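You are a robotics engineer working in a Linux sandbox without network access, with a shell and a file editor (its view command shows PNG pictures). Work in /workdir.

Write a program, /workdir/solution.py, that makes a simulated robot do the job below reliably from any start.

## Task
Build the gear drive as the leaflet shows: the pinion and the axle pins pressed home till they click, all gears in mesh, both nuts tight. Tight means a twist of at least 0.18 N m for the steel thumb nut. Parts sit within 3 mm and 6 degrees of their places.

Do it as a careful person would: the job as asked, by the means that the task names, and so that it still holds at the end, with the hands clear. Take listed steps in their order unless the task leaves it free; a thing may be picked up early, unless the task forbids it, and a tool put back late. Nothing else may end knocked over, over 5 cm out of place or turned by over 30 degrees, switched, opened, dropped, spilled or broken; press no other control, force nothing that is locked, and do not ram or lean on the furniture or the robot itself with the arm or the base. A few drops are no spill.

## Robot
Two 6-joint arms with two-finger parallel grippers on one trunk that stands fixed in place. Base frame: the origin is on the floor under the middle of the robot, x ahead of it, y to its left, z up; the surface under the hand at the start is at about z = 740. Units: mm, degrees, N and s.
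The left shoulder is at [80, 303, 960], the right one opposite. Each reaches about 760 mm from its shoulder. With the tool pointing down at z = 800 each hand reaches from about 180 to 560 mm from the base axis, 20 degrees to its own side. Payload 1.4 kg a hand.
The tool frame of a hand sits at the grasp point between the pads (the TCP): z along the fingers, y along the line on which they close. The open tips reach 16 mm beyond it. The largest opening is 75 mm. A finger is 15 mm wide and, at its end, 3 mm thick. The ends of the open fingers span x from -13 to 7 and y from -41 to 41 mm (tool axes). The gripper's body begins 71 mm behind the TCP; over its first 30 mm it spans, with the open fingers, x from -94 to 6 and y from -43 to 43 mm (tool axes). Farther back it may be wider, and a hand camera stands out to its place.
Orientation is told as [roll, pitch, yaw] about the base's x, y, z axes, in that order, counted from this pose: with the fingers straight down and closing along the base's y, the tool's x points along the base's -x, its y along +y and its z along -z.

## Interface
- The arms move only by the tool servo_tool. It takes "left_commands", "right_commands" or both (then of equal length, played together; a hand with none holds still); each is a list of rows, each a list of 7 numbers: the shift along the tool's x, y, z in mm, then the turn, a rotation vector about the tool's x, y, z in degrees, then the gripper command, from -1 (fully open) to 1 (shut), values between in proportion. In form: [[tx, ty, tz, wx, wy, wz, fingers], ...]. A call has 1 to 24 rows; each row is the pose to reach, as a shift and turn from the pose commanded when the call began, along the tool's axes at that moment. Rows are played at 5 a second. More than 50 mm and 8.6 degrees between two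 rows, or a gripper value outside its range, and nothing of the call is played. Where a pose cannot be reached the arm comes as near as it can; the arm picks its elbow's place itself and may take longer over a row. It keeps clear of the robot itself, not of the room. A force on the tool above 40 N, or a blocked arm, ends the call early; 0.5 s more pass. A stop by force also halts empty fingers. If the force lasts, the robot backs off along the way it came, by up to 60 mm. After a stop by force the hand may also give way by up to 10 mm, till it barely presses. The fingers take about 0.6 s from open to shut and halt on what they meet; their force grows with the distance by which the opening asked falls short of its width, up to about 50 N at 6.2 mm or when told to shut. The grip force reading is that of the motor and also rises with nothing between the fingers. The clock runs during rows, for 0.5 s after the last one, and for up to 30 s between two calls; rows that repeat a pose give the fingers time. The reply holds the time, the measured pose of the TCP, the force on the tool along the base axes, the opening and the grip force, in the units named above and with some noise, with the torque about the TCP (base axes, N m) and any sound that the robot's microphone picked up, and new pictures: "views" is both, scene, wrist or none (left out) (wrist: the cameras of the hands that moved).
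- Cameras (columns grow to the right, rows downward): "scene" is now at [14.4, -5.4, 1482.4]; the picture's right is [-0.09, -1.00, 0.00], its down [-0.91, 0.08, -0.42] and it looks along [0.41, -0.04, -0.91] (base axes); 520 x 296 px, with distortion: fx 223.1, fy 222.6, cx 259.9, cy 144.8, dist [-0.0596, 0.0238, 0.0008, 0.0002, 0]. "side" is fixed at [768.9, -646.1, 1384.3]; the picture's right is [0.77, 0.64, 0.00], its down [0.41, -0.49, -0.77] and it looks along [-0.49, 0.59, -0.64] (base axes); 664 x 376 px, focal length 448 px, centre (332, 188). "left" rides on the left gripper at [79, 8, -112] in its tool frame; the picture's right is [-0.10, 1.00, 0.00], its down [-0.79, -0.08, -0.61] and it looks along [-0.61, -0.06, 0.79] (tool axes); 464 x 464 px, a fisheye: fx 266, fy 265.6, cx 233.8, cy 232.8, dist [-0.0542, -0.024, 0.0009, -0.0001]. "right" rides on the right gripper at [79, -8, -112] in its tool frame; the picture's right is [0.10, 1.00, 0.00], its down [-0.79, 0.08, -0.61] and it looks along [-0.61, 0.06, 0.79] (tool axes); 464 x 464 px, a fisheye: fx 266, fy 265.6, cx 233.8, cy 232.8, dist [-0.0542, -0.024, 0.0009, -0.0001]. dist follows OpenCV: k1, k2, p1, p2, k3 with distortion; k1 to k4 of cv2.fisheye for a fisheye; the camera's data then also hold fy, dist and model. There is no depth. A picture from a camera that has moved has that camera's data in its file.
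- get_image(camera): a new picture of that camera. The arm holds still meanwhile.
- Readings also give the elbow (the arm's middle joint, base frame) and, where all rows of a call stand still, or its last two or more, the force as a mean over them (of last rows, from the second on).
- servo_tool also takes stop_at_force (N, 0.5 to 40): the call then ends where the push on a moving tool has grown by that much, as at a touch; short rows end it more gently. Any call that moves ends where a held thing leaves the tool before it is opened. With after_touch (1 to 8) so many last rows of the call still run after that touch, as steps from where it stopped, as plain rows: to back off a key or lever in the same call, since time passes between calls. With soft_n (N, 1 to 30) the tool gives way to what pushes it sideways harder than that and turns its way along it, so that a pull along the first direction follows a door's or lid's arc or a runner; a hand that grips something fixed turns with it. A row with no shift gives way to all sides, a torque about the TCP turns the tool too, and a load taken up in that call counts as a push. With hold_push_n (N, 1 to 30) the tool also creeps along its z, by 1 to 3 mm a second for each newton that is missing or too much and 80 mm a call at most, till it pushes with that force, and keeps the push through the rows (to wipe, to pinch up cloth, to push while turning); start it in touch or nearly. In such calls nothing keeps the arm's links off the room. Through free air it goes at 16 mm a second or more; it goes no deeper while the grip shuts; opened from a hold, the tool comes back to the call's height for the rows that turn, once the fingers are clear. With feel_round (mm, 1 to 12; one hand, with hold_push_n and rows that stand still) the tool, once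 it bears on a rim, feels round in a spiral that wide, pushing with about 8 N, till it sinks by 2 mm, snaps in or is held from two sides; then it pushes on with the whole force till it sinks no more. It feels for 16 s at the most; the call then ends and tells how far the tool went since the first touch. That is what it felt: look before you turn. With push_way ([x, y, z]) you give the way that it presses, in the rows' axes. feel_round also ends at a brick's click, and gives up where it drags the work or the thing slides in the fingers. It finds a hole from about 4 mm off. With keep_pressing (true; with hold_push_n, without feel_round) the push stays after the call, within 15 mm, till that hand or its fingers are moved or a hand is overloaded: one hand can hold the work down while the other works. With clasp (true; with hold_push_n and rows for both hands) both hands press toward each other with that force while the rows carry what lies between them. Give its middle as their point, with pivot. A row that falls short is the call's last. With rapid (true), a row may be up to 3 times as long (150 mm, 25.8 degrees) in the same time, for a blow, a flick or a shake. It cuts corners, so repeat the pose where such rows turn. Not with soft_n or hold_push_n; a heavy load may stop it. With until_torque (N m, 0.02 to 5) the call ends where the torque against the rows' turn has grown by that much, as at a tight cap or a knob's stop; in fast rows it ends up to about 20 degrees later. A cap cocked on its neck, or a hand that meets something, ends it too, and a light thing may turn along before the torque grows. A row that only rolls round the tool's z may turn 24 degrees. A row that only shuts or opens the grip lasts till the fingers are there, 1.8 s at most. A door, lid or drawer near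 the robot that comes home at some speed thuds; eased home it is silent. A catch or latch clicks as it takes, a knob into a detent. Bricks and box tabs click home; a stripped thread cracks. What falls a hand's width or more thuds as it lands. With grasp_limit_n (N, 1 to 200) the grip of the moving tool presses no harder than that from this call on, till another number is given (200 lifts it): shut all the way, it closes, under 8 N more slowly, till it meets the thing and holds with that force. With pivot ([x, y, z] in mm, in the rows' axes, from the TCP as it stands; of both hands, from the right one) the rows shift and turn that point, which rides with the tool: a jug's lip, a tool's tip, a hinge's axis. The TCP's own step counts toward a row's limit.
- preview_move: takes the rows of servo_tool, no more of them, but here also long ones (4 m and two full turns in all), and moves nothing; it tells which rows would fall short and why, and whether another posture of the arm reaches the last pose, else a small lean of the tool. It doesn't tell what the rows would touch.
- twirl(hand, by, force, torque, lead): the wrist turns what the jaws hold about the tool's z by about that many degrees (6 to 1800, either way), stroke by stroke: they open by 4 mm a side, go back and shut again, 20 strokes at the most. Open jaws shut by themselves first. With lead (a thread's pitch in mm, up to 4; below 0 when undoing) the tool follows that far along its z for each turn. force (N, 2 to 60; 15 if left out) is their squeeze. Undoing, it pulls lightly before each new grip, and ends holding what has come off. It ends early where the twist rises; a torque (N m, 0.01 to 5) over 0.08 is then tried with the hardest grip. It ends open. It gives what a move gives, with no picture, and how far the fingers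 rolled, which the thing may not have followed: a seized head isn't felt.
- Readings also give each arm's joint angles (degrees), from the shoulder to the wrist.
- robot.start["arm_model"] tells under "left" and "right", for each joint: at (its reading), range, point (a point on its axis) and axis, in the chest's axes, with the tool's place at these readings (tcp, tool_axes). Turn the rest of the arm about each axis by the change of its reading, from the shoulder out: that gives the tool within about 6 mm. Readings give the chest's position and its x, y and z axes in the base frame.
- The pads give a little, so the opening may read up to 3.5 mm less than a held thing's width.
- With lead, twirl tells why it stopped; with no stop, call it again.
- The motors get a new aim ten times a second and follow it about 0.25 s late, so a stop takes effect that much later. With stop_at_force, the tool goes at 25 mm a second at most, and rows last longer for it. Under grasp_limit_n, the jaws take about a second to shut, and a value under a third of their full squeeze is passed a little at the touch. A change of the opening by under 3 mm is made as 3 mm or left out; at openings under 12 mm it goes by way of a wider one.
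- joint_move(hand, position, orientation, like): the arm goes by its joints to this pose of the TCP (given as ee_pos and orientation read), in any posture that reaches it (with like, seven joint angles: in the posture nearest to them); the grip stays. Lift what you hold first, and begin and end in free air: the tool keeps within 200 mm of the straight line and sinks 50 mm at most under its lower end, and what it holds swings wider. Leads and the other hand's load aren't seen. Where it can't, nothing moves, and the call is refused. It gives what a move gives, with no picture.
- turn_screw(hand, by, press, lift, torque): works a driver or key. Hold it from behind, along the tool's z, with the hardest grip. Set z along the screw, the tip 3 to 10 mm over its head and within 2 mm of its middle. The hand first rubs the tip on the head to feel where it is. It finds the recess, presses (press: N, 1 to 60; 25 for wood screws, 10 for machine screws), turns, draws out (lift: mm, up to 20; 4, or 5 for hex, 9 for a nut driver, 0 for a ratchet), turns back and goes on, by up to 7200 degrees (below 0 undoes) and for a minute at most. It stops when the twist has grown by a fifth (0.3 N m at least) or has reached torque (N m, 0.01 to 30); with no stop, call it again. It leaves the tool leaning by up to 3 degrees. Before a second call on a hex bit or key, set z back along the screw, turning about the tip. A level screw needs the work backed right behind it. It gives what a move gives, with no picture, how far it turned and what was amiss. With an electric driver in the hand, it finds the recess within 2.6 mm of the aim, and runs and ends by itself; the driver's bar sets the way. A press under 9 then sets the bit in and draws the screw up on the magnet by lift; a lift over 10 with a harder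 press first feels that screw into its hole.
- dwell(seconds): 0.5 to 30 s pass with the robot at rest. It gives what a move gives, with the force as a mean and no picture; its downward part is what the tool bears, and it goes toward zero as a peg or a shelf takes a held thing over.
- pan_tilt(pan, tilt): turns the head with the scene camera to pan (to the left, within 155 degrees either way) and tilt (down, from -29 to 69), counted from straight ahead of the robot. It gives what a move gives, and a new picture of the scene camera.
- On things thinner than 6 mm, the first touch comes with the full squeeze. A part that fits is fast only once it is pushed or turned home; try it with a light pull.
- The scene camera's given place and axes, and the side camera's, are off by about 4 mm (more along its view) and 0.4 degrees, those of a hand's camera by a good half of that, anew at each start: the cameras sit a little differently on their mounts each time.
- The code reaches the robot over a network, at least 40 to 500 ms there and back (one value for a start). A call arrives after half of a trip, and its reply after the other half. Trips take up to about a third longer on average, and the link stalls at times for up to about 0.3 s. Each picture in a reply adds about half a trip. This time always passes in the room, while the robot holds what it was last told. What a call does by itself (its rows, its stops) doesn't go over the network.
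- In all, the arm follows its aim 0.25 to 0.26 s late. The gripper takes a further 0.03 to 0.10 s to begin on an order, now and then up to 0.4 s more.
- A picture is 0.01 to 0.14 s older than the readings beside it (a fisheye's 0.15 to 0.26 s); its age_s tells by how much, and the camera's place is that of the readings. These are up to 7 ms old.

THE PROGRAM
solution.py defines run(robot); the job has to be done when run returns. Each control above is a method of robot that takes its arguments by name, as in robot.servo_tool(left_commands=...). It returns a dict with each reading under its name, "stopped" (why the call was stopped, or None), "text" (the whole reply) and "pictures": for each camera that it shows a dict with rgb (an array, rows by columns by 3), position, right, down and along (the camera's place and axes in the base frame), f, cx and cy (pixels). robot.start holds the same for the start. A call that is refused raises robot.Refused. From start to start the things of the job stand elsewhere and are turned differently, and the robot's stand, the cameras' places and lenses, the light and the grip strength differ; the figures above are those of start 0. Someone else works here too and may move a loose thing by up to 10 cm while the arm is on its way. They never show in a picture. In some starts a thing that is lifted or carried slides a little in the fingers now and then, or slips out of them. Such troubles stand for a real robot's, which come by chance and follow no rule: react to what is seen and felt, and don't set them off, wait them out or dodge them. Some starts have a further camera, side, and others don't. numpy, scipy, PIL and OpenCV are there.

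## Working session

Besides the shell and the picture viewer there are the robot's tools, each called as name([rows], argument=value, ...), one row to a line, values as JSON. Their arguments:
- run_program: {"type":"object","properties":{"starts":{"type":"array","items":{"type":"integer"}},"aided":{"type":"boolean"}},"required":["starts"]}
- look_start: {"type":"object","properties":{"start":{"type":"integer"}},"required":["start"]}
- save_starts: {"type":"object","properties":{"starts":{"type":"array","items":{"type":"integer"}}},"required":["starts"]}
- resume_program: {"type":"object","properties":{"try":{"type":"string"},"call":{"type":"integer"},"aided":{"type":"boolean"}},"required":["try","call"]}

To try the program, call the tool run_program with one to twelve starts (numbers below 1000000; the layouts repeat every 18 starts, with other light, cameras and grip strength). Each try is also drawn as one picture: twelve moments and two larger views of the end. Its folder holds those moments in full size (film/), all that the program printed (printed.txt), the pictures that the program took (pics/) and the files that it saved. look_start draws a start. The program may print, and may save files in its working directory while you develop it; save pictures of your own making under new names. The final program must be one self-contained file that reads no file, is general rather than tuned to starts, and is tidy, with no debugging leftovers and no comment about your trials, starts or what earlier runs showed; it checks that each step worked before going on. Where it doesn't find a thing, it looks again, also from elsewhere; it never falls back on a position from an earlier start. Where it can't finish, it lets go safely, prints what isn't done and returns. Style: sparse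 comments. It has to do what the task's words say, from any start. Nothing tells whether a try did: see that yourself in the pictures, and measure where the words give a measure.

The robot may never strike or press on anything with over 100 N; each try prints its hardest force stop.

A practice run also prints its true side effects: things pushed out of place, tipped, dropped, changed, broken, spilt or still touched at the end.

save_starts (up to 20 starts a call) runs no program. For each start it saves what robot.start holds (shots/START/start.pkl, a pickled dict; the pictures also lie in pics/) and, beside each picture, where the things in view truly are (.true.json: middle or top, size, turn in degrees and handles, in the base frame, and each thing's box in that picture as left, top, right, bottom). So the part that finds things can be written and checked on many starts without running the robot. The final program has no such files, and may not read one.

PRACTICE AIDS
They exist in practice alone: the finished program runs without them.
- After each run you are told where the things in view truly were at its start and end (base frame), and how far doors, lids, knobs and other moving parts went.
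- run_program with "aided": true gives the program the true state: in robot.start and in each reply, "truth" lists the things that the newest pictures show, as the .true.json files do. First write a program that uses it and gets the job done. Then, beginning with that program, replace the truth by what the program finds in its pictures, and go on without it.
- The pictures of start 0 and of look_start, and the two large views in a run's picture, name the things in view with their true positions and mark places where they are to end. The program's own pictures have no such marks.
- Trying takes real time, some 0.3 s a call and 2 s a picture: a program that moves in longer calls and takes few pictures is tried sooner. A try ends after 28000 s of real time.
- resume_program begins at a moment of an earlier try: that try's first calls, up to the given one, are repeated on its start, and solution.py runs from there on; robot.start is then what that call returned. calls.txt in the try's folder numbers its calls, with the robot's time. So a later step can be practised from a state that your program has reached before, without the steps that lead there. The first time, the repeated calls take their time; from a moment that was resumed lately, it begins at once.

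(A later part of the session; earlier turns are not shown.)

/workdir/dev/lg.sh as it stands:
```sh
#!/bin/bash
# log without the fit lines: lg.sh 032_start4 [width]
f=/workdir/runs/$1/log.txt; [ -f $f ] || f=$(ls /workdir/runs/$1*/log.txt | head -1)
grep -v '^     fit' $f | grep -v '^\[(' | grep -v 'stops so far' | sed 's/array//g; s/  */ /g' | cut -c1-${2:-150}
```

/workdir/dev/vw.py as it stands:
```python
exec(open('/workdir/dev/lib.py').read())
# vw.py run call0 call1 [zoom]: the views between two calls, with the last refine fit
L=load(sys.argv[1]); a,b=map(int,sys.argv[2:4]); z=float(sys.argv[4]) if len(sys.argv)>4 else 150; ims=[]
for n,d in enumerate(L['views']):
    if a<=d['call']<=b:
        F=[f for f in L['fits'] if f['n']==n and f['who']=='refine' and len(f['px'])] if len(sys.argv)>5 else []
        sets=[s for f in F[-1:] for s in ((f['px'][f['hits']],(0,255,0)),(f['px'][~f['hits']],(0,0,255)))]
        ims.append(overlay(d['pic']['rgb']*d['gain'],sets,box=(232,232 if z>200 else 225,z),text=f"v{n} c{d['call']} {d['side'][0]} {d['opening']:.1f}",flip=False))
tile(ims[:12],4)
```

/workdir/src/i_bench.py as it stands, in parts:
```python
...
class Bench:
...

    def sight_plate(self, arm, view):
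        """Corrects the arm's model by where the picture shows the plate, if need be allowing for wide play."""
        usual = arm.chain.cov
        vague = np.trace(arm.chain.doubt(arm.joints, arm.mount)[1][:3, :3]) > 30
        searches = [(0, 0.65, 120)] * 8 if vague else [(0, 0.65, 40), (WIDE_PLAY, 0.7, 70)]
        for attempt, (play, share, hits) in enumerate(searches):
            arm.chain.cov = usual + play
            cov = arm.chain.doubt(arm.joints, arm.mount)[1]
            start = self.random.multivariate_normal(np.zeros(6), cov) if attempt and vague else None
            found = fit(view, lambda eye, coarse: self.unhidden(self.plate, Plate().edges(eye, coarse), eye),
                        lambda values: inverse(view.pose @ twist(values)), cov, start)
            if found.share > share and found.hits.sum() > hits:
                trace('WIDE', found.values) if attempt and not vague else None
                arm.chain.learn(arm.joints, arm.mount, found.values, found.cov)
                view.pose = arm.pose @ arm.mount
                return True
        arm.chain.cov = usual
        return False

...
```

```bash
cd /workdir; grep 'sight_plate\|WIDE\|^STEP\|TROUBLE' runs/047_start141/log.txt | sed 's/array//g; s/  */ /g; s/ sd .*//; s/ fit //; s/sight_plate//' | sed -n '1,40p;/STEP the yellow gear/,/STEP sleeve 2/p' | paste - - | cut -c1-200; grep '^\[(' runs/047_start141/log.txt
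```

```text
v0  511/526 [13.85 14.52 6.53 4.95 2.75 -0.72]	v1  511/526 [ 0.67 -0.08 0.57 0.22 -0.1 -0.01]
v2  468/520 [ 1.16 -7.41 4.9 -0.15 -0.4 -0.93]	v3  517/525 [ 0.36 -0.97 1.14 0.49 -0.5 -0.32]
v4  489/528 [-0.9 -1.41 0.13 -0.01 -0.14 -0.16]	v5  118/529 [ 0.3 0.46 0.04 -0.06 -0. -0.13]
v5  463/528 [-3.31 3.31 5.66 0.11 -0.52 -0.37]	 [17] WIDE [-3.31 3.31 5.66 0.11 -0.52 -0.37]
v6  479/523 [ 0.6 -0.85 0.19 0.18 -0.05 -0.04]	v7  136/529 [-0.61 1.32 0.56 -0.19 -0.07 -0.08]
v7  494/527 [-0.02 -4.88 -2.3 0.67 0.66 0.5 ]	 [22] WIDE [-0.02 -4.88 -2.3 0.67 0.66 0.5 ]
v8  481/513 [ 0.6 0.79 0.48 -0.19 0.24 0.1 ]	v9  430/489 [-0.1 1.13 0.3 -0.24 0.13 0.03]
v10  95/401 [-0.53 0.38 -0.11 0.01 -0.03 -0.02]	v10  403/436 [-3.41 -1.14 -2.71 1.37 -0.29 0.21]
 [28] WIDE [-3.41 -1.14 -2.71 1.37 -0.29 0.21]	v11  498/532 [-2.58 -0.4 0.36 -0.05 -0.45 -0.09]
v12  523/526 [ 2.42 2.34 5.55 -0.89 -2. 0.97]	v13  505/523 [ 0.49 -0.05 -0.45 0.02 0.11 -0.1 ]
v14  463/505 [-3.26 0.16 0.15 0. 0.11 -0. ]	v15  498/528 [-1.11 -0.54 -0.71 0.04 -0.05 0.05]
v16  495/526 [ 0.86 0.28 0.62 0.18 -0. 0.07]	v17  513/529 [ 0.27 0.61 0.19 -0.01 0.19 0.07]
v18  496/528 [-0.28 -0.19 -0.18 0.01 -0.05 0. ]	v19  490/528 [ 0.24 -0.06 -0.48 -0.03 0.07 0.02]
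v20  452/479 [ 0.07 -0.32 -0.08 0.16 0.11 -0.08]	v21  470/493 [ 0.45 -0.46 -0.02 0.08 0.15 0.02]
v22  120/120 [ 0.18 0.14 0.05 -0.03 -0. 0.02]	v23  523/532 [ 0.28 -0.08 0.05 0.02 0.08 -0.05]
STEP the motor 162.0 61	v24  0/0 [0. 0. 0. 0. 0. 0.]
v24  0/0 [0. 0. 0. 0. 0. 0.]	v25  0/0 [0. 0. 0. 0. 0. 0.]
v25  0/0 [0. 0. 0. 0. 0. 0.]	v26  0/0 [0. 0. 0. 0. 0. 0.]
v26  0/0 [0. 0. 0. 0. 0. 0.]	v27  219/263 [ 0.61 -0.45 -0.22 0.03 0.03 0.07]
v28  200/259 [-0.03 -0.09 -0.05 -0. 0. 0.01]	v29  172/213 [-0.25 -0.11 0.04 -0. 0.02 -0.01]
STEP the yellow gear 627.4 265	v81  9/132 [ 0.2 0.37 0.01 -0.04 0.06 0.02]
v81  107/132 [-1.41 0.43 0.47 -0.06 -0.61 -0.07]	 [267] WIDE [-1.41 0.43 0.47 -0.06 -0.61 -0.07]
v82  64/90 [-0.48 -1.01 0.01 -0.3 -0.14 -0.03]	v83  52/77 [-0.15 0.06 -0.2 -0.03 0.02 -0.03]
v84  273/341 [ 0.94 0.94 1.19 -0.68 0.24 0.27]	v85  258/314 [0.17 0.24 0.48 0.08 0. 0.03]
v86  252/312 [-0.03 0.46 0.11 -0. -0.09 -0. ]	v87  248/282 [ 0.23 0.04 0.15 0.07 -0. 0.07]
v88  250/327 [-0.13 0.07 0.38 0.05 0.05 -0.04]	STEP the orange gear 700.1 296
v89  18/38 [-0.05 -0.15 -0.1 0.03 -0.01 0. ]	v89  22/40 [ 1.24 -2.83 0.41 0.55 0.12 0.13]
 [298] TROUBLE the orange gear is not where it was	v90  224/270 [ 0.15 0.48 -0.42 0.03 0.09 0.02]
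 [303] TROUBLE the orange gear is not where it was	v91  144/164 [-0.82 0.14 0.34 -0.08 -0.17 -0.04]
v92  36/216 [-0.17 0.06 -0.1 -0. -0.02 -0.01]	v92  186/224 [-2.8 -0.62 -1.71 0.53 -0.13 -0.13]
 [312] WIDE [-2.8 -0.62 -1.71 0.53 -0.13 -0.13]	v93  58/61 [ 0.27 -0.08 -0.2 0.03 0.05 0.01]
v94  220/270 [ 0.12 0.21 0.3 -0.13 0.02 0.04]	v95  185/233 [-0.03 0.25 0.11 -0.06 -0.11 -0.01]
v96  67/215 [-0.38 0.12 -0.1 0.03 -0.05 -0. ]	v96  196/230 [-1.42 -1.48 -2.71 1.37 -0.53 0.03]
 [324] WIDE [-1.42 -1.48 -2.71 1.37 -0.53 0.03]	v97  181/324 [-0.32 -0.61 -1.07 0.08 -0.15 -0.07]
v97  272/319 [-4.15 0.86 -1.12 -0. 0.11 -0.03]	 [326] WIDE [-4.15 0.86 -1.12 -0. 0.11 -0.03]
v98  222/266 [-0.1 -0.18 -0.04 0.08 0.02 -0.01]	v99  195/235 [ 0.13 -0.15 -0.02 0.05 0.03 -0.01]
v100  97/110 [-0.24 0.2 0.11 -0.07 -0.04 0.02]	v101  274/307 [ 0.04 -0.05 0. 0.01 -0.02 0.02]
v102  82/93 [-0.08 0.11 -0.02 -0.03 -0.04 0.02]	v103  87/95 [-0.24 -0.24 -0.14 0.03 -0.03 -0.06]
v104  41/41 [-0.35 -0.02 0.13 -0.02 -0.04 -0. ]	v105  17/17 [ 0.03 -0.03 -0.03 0.01 0.01 -0. ]
v105  17/17 [ 0.15 0.18 0.09 -0.05 0.07 -0.04]	v106  0/0 [0. 0. 0. 0. 0. 0.]
v106  0/0 [0. 0. 0. 0. 0. 0.]	v107  233/281 [ 0.27 0.06 -0.07 0. -0.01 0.05]
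v108  232/279 [ 0.09 -0.03 -0.08 0.02 0.04 -0.01]	v109  212/267 [ 0.02 -0.01 0.04 0. 0.03 0. ]
v110  198/273 [-0.02 -0.48 -0.48 0.07 0.03 -0.05]	STEP the blue gear 884.0 366
v111  19/102 [ 0.21 -0.03 -0.12 -0.1 -0.03 0.03]	v111  80/101 [ 3.34 -5.3 4.77 -0.32 1.26 0.92]
 [371] WIDE [ 3.34 -5.3 4.77 -0.32 1.26 0.92]	v112  20/87 [ 0.05 1.75 -0.76 0.22 -0.07 -0.13]
v112  59/88 [ 2.24 0.18 -0.38 0.08 0.49 0.35]	v113  11/80 [ 0.15 0.06 -0.39 -0.02 -0.04 -0.02]
v113  60/81 [ 3.67 -0.8 -1.18 0.23 0.53 0.76]	v114  160/191 [ 0.43 0.3 0.47 -0.37 0.13 -0.04]
v115  145/173 [ 0.12 0.01 -0.04 -0.02 0.01 -0. ]	v116  133/160 [ 0.25 0.11 -0.08 -0.04 0.03 0.01]
v118  123/130 [-0.4 -0.13 -0.05 0.04 -0.04 0. ]	v119  131/152 [ 0.01 0.22 0.21 -0.06 0.02 -0.02]
v120  234/295 [-0.88 -0.04 -0.08 0.01 -0.12 0.03]	STEP sleeve 1 982.6 407
v121  235/261 [ 0.07 0.13 -0.01 -0.05 0.02 0.01]	v122  161/187 [-0.13 0.02 -0.05 -0. 0.01 0. ]
v123  241/266 [-0.41 0.1 -0.24 -0.01 -0.05 0.02]	v124  207/223 [ 0.55 -0.42 -0.11 0.16 0.07 -0.06]
v125  162/201 [-0.06 -0.04 -0.03 0.01 -0.01 0.01]	v126  59/196 [-0.37 -0.02 -0.19 0.05 -0.05 0. ]
v126  191/216 [-1. -1.63 -2.49 1.43 -0.53 0.07]	 [421] WIDE [-1. -1.63 -2.49 1.43 -0.53 0.07]
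v127  168/279 [-0.28 -0.87 -0.65 0.15 -0.06 -0.08]	v127  252/279 [-3.74 0.44 -0.22 -0.04 -0.01 -0.16]
 [423] WIDE [-3.74 0.44 -0.22 -0.04 -0.01 -0.16]	v128  183/214 [-0. -0.1 0.07 0.07 0.07 -0.06]
v129  179/199 [ 0.31 0.04 -0.04 -0. 0.08 -0.02]	v130  86/99 [ 0.08 0.09 -0.03 -0.03 -0.01 0.03]
v131  252/273 [ 0.08 -0.2 -0.28 0.04 -0.03 0.05]	v132  182/215 [-0.39 0.02 -0. 0. -0.02 0. ]
v133  252/267 [-0.12 0.22 0.33 -0.04 0.07 -0.05]	v134  182/228 [ 0.51 0.33 -0.2 0.01 0.06 0.1 ]
v135  205/248 [ 0.22 0.08 -0.02 0. 0.04 0.02]	v136  113/132 [ 0.74 -0.22 -0.47 0.01 0.12 0.02]
v137  105/152 [-0.07 0.01 0.01 -0.03 0.05 -0.02]	v138  119/171 [-0.31 -0.13 -0.05 0.03 0. -0.04]
v139  218/252 [ 0.56 -0.06 0.28 0. 0.2 0.05]	v140  56/71 [-0.08 0.05 0.08 -0.01 -0. -0.01]
v141  51/66 [ 0.03 0.01 -0.01 -0.01 0.01 -0. ]	v142  47/69 [-0.23 -0.06 0.12 0.02 -0.04 -0.02]
v143  157/162 [ 0.17 0.54 0.31 -0.03 0.01 -0.04]	v144  156/162 [ 0.06 0.24 -0.02 0.01 -0.03 -0.01]
v145  147/158 [ 0.03 0.34 0.04 0. -0.03 -0.01]	v146  126/131 [ 0. -0.1 0.02 0. 0.03 -0.01]
STEP sleeve 2 1192.5 488	
[('motor', [271.0, 151.0]), ('bridge bar', [-1.0, -121.0]), ('yellow gear', [-332.0, 127.0]), ('orange gear', [3.0, 172.0]), ('blue gear', [-90.0, 143.0]), ('yellow spacer', [-183.0, -166.0]), ('orange spacer', [-241.0, -23.0]), ('blue spacer', [-323.0, -136.0]), ('thumb nut', [359.0, -107.0]), ('thumb nut', [-59.0, -72.0]), ('pinion', [167.0, -69.0]), ('axle pin', [200.0, 0.0]), ('axle pin', [250.0, 1.0]), ('axle pin', [300.0, 1.0]), ('sleeve', [54.0, 83.0]), ('sleeve', [-222.0, 10.0]), ('wooden ring', [-260.0, -116.0]), ('wooden ring', [-200.0, -116.0]), ('rests', [-1.0, -121.0])]
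```

```bash
cd /workdir; dev/lg.sh 047_start147 | sed -n '/STEP the blue gear/,/STEP sleeve 1/p'; python3 dev/vw.py 047_start147/ 405 482 232
```

```text
STEP the blue gear 1040.3 404
 [404] plan True 68.56 right 135 33
 [410] TROUBLE the blue gear is not where it was
 [412] plan True 83.48 left 60 40
 [415] TROUBLE the blue gear is not where it was
 [417] plan True 83.74 left 45 33
 [428] grip 0 [ -2.33 -4.15 -10.46] [-0.58 -0.97 0.55]
 [428] TROUBLE the fingers do not get down round a part
 [433] plan True 85.71 right 120 33
 [441] grip 0 [-0.47 -1.07 -0.77] [-1.8 3.06 -0.72]
 [445] stopped in row 4 (right hand): the held thing left the tool; the commanded pose is now the measured one
 [446] TROUBLE the right arm was stopped: stopped in row 4 (right hand): the held thing left the tool; the commanded pose is now the measured one
 [451] plan True 90.42 right 150 33
 [453] TROUBLE the blue gear is not where it was
 [457] plan True 101.64 left 30 40
 [469] grip 0 [ 2.12 -3.2 -2.43] [-0.02 0.15 0.69]
 [474] grip 1 [-0.92 -0.7 -3.04] [0.33 0.41 0.92]
 [474] TROUBLE the fingers do not get down round a part
 [479] plan True 108.36 right 165 40
 [481] TROUBLE the blue gear is not where it was
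 [485] plan False 70.1 left 15 54
 [501] grip 0 [-0.04 -0.31 -1.84] [-0.67 -0.96 0.7 ]
 [507] set down 0.0 [-210. -33. 0.] 53.98
 [514] plan True 16.55 left 105 0
 [522] grip 0 [-0.66 -0.08 -0.39] [ 0.02 -0.15 4.31]
 [538] insert 0 [-0.64 0.62] -9.88 0.09 [1.94 1.74 0.28]
 [539] home [-2.25 0.94 5.8 ] 0.68 [1.54 1.04 8.05] 
 [540] home [-1.63 0.39 5.08] 0.67 [-0.79 -0.12 9.96] 
 [541] home [-1.58 -1.03 5.37] 0.56 [-2.08 -1.51 7.57] 
 [542] home [-1.85 1.43 4.84] 0.66 [ 1.02 1.23 11.65] 
 [543] home [-2.3 -1.38 5.17] 0.56 [-2.4 -1.77 7.12] 
 [544] home [-2.72 2.68 4.46] 0.21 [ 1.03 0.73 11.63] 
 [545] home [-1.61 0.54 4.62] 0.16 [-2.46 -1.61 7.28] 
 [545] home [-1.61 0.54 4.62] 0.16 [-2.46 -1.61 7.28] 
 [549] inspect [-0.65 0.01 -0.8 ] -47.5 0.43
 [551] inspect [-1.02 0.67 3.96] -30.02 0.3
 [553] inspect [-0.09 0.65 2.24] -30.39 0.3
 [560] grip 0 [-1.17 -0.28 0.06] [-0.09 0.08 1.07]
 [563] home [-0.12 1.22 4.43] 0.09 [0.65 1.28 5.52] 
 [564] home [0.74 0.66 3.91] 0.27 [-0.55 0.32 7.78] 
 [565] home [-0.2 -0.07 4. ] 0.12 [-0.6 0.08 6.98] 
 [566] home [-0.93 1.99 3.27] 0.52 [ 0.52 0.6 10.9 ] 
 [567] home [-1.88 0.09 3.09] 0.64 [-0.97 0.11 7.41] 
 [568] home [-1.36 1.21 1.07] 0.66 [ 0.43 -0.31 6.36] 
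 [568] home [-1.36 1.21 1.07] 0.66 [ 0.43 -0.31 6.36] 
 [572] WIDE [ 0.06 0.15 1.59 -0.24 -0.2 0.04]
 [572] inspect [-0.26 0.46 0.48] 60.42 0.7
 [577] inspect [0.06 0.23 0.46] -0.57 0.87
STEP sleeve 1 1498.2 577
```

View /workdir/v/a.png

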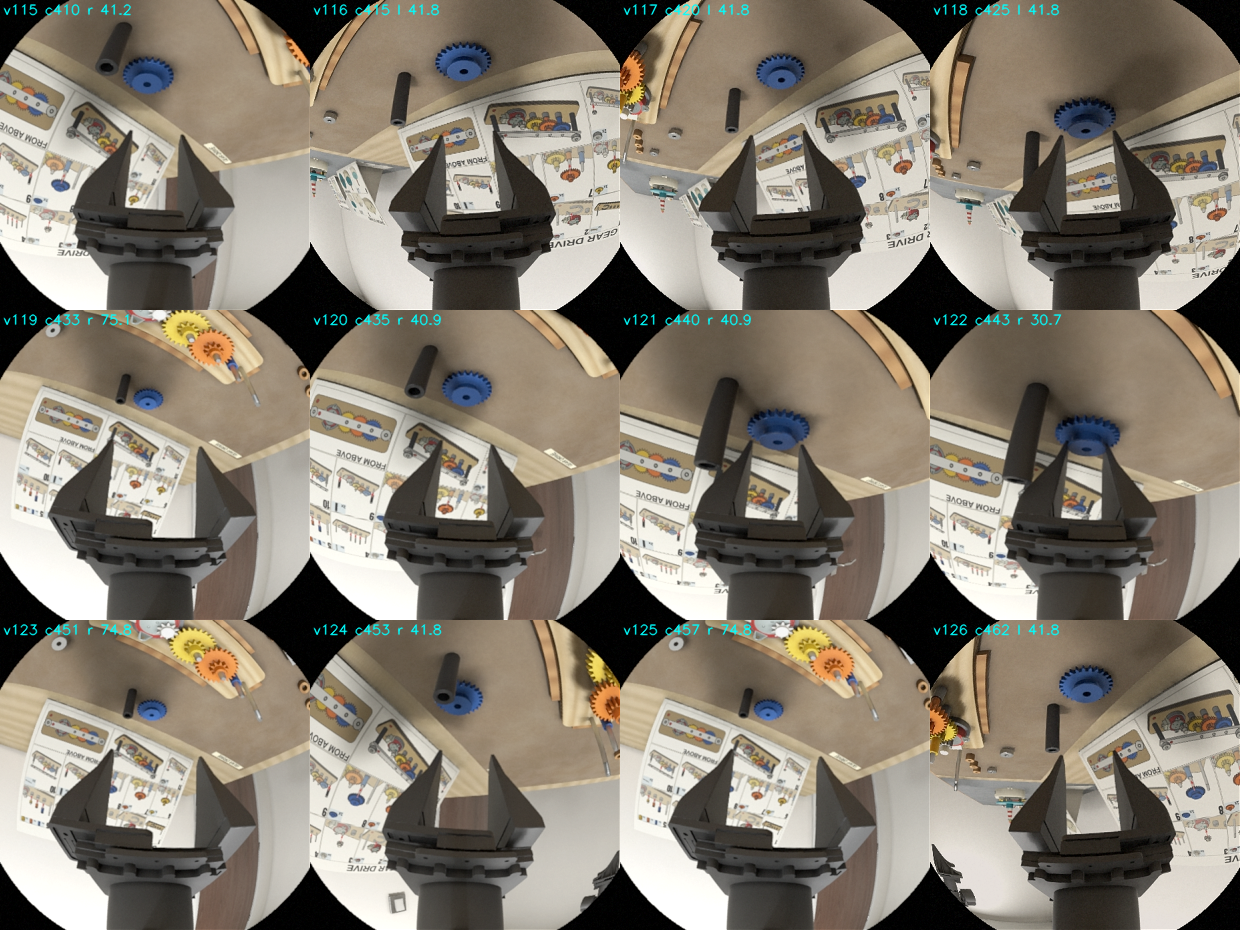

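```bash
cd /workdir; dev/lg.sh 047_start141 | sed -n '/STEP the orange gear/,/STEP sleeve 2/p'; python3 dev/vw.py 047_start141/ 296 372 232
```

```text
STEP the orange gear 700.1 296
 [296] plan True 45.64 left 60 25
 [298] TROUBLE the orange gear is not where it was
 [300] plan True 62.85 right 0 -35
 [303] TROUBLE the orange gear is not where it was
 [312] WIDE [-2.8 -0.62 -1.71 0.53 -0.13 -0.13]
 [324] WIDE [-1.42 -1.48 -2.71 1.37 -0.53 0.03]
 [326] WIDE [-4.15 0.86 -1.12 -0. 0.11 -0.03]
 [336] blob 0.87 [ 5.71 174.23 0.31]
 [340] plan True 47.76 right 120 25
 [347] grip 0 [-1.69 2.54 2.09] [ 1.74 -3.36 0.22]
 [350] grip 1 [-1.72 -0.87 0.16] [-0.23 -0.12 0.47]
 [361] insert 0 [-0.07 1.07] -10.25 0.03 [-0.19 -0.23 0.52]
 [362] home [0.53 0.78 1.12] 0.07 [-0.58 -0.67 0.93] 
 [362] home [0.53 0.78 1.12] 0.07 [-0.58 -0.67 0.93] 
 [366] inspect [0.55 0.28 1.32] 75.5 0.58
STEP the blue gear 884.0 366
 [366] plan True 18.94 left 165 0
 [371] WIDE [ 3.34 -5.3 4.77 -0.32 1.26 0.92]
 [376] grip 0 [ 2.02 2.46 -0.08] [-1.54 -2.89 0.09]
 [379] grip 1 [-1.4 -0.93 0.99] [-0.14 -1.04 0.83]
 [390] insert 0 [-0.18 -0.17] 3.42 0.04 [ 0.79 0.49 10.58]
 [390] felt 3.42 [ 1. -1.66 0.22 -0.06 -0.21 -82.54]
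 [394] insert 1 [-0.05 -0.63] -9.56 0.12 [-0.29 -0.26 -0.06]
 [395] home [-0.12 -1.02 7.88] 0.03 [-0.49 -0.41 3.79] 
 [396] home [-0.3 -1.34 6.3 ] 0.06 [-1.29 -0.02 7.87] 
 [397] home [-1.93 -2.44 5.77] 0.32 [-1.49 -0.57 8.19] 
 [398] home [-3.16 -0.77 4.71] 0.62 [0.11 0.09 9.88] 
 [399] home [-3.02 -1.92 0.78] 0.53 [-1.51 -0.43 6.52] 
 [399] home [-3.02 -1.92 0.78] 0.53 [-1.51 -0.43 6.52] 
 [403] inspect [-0.4 -0.03 1.05] 59.1 0.62
 [407] inspect [ 0.24 -0.26 -0.37] -0.57 0.9
STEP sleeve 1 982.6 407
 [421] WIDE [-1. -1.63 -2.49 1.43 -0.53 0.07]
 [423] WIDE [-3.74 0.44 -0.22 -0.04 -0.01 -0.16]
 [433] blob 0.65 [103.15 -93.36 7.7 ]
 [442] stray 0.64 (([102.91, -91.8 , 7.85]), ([-1. , 0.01, -0. ]))
 [442] blob 0.19 [-366.19 189.63 4.25]
 [442] plan False 105.14 left 195.0 -52.0
 [452] grip 0 [ 0.24 -1.32 -0.71] [-0.02 -0.12 0.73]
 [458] set down 0.0 [-175. -66. 0.] 51.96
 [464] plan True 23.23 left 0 0
 [472] grip 0 [ 1.15 0.04 -0.29] [0.02 0.29 0.85]
 [483] insert 0 [0.26 0.1 ] -9.04 0.1 [-0.43 0.02 0.78]
 [484] home [ 0.77 -0.47 0.81] 0.17 [ 0.01 -0.01 0.77] 
 [484] home [ 0.77 -0.47 0.81] 0.17 [ 0.01 -0.01 0.77] 
 [488] inspect [-0.12 -0.14 0.46] 0.0 0.5
STEP sleeve 2 1192.5 488
```

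View /workdir/v/a.png

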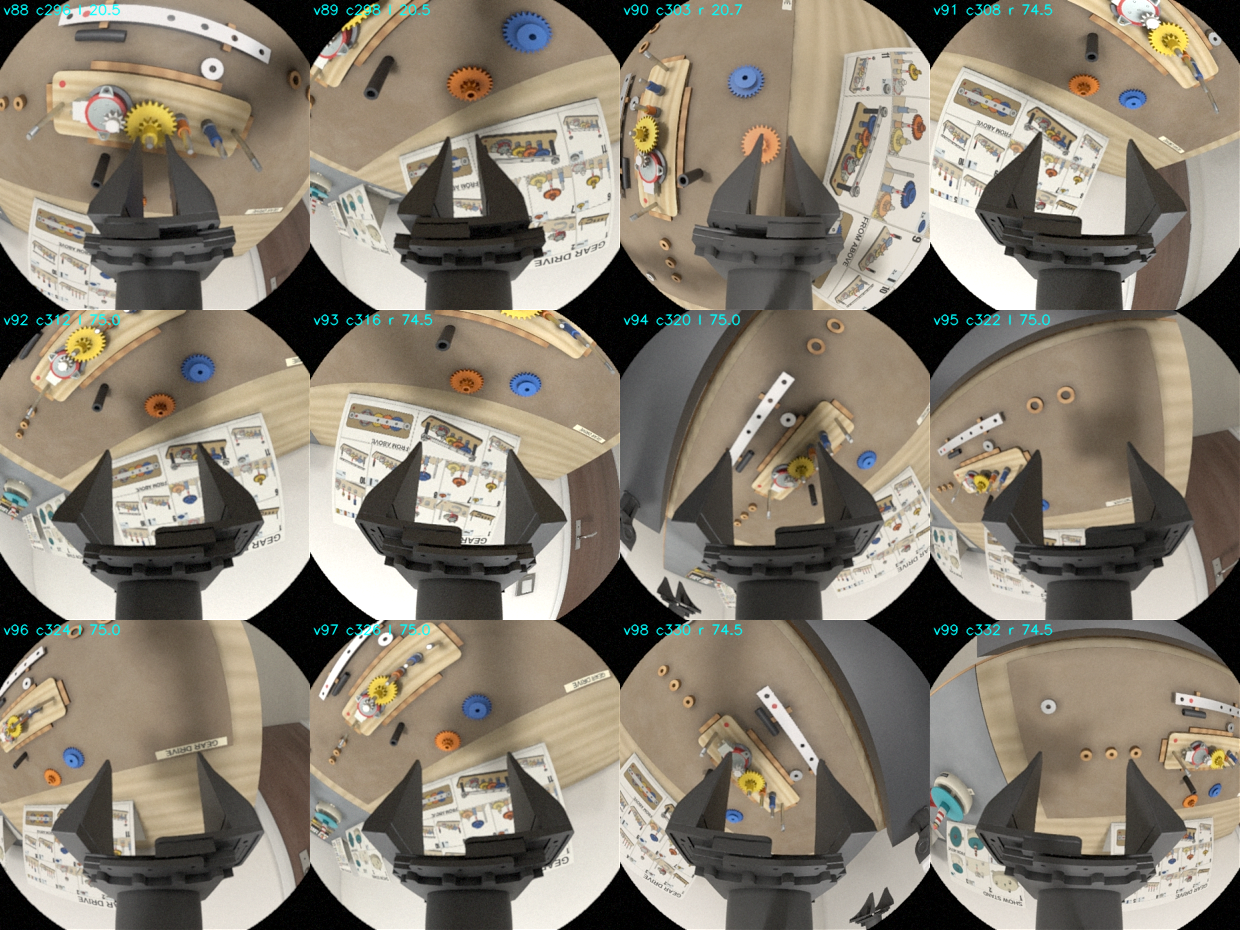

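```bash
cd /workdir; dev/lg.sh 047_start141 | sed -n '/STEP the yellow spacer/,/STEP the orange gear/p'; python3 dev/vw.py 047_start141/ 205 256 232
```

```text
STEP the yellow spacer 456.6 190
 [190] plan True 33.4 right 180 16
 [198] grip 0 [ 0.18 0.43 -0.87] [-0.17 -0.24 0.84]
 [208] insert 0 [-0.89 1.05] -8.41 0.28 [0.06 0.17 0.81]
 [209] home [-0.49 1.66 0.78] 0.3 [0.17 0.36 1.21] 
 [209] home [-0.49 1.66 0.78] 0.3 [0.17 0.36 1.21] 
 [213] inspect [-0.1 0.01 -0.03] 0.0 0.74
STEP the orange spacer 510.8 213
 [213] plan True 28.55 left 60 0
 [222] grip 0 [-0.5 -0.62 0.01] [-0.1 -0.21 0.52]
 [234] insert 0 [0.93 1.43] -7.32 0.86 [-0.09 -0.17 3.02]
 [235] home [-1.92 -0.16 1.44] 0.5 [ 0.71 -0.15 4.37] 
 [236] home [-0.4 -0.64 1.07] 0.37 [0.79 0.5 8.89] 
 [236] home [-0.4 -0.64 1.07] 0.37 [0.79 0.5 8.89] 
 [240] inspect [-0.08 -0.07 -0.24] 0.0 0.58
STEP the blue spacer 572.7 240
 [240] plan True 10.16 left 30 0
 [247] grip 0 [-0.2 -1.24 -1.23] [-0.03 0.12 0.82]
 [260] insert 0 [0.04 0.3 ] -8.83 0.35 [-0.3 -0.29 0.85]
 [261] home [0.94 0. 1.07] 0.36 [-0.21 -0.1 1.06] 
 [261] home [0.94 0. 1.07] 0.36 [-0.21 -0.1 1.06] 
 [265] inspect [ 0.06 -0.09 0.19] 0.0 0.59
STEP the yellow gear 627.4 265
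 [265] plan True 12.59 left 30 0
 [267] WIDE [-1.41 0.43 0.47 -0.06 -0.61 -0.07]
 [271] grip 0 [ 1.14 -0.18 -1.03] [ 0.13 -0.16 0.55]
 [285] insert 0 [1.48 1.19] 0.97 0.15 [0.3 0.93 7.88]
 [290] insert 1 [-0.94 0.18] -9.49 0.18 [ 0.11 -0.63 0.31]
 [291] home [-0.06 0.09 3.15] 0.22 [ 0.11 -0.65 0.8 ] 
 [292] home [ 0.2 -0.15 0.96] 0.21 [ 0.13 -0.21 6.49] 
 [292] home [ 0.2 -0.15 0.96] 0.21 [ 0.13 -0.21 6.49] 
 [296] inspect [-0.56 0.4 1.18] 23.73 0.73
STEP the orange gear 700.1 296
```

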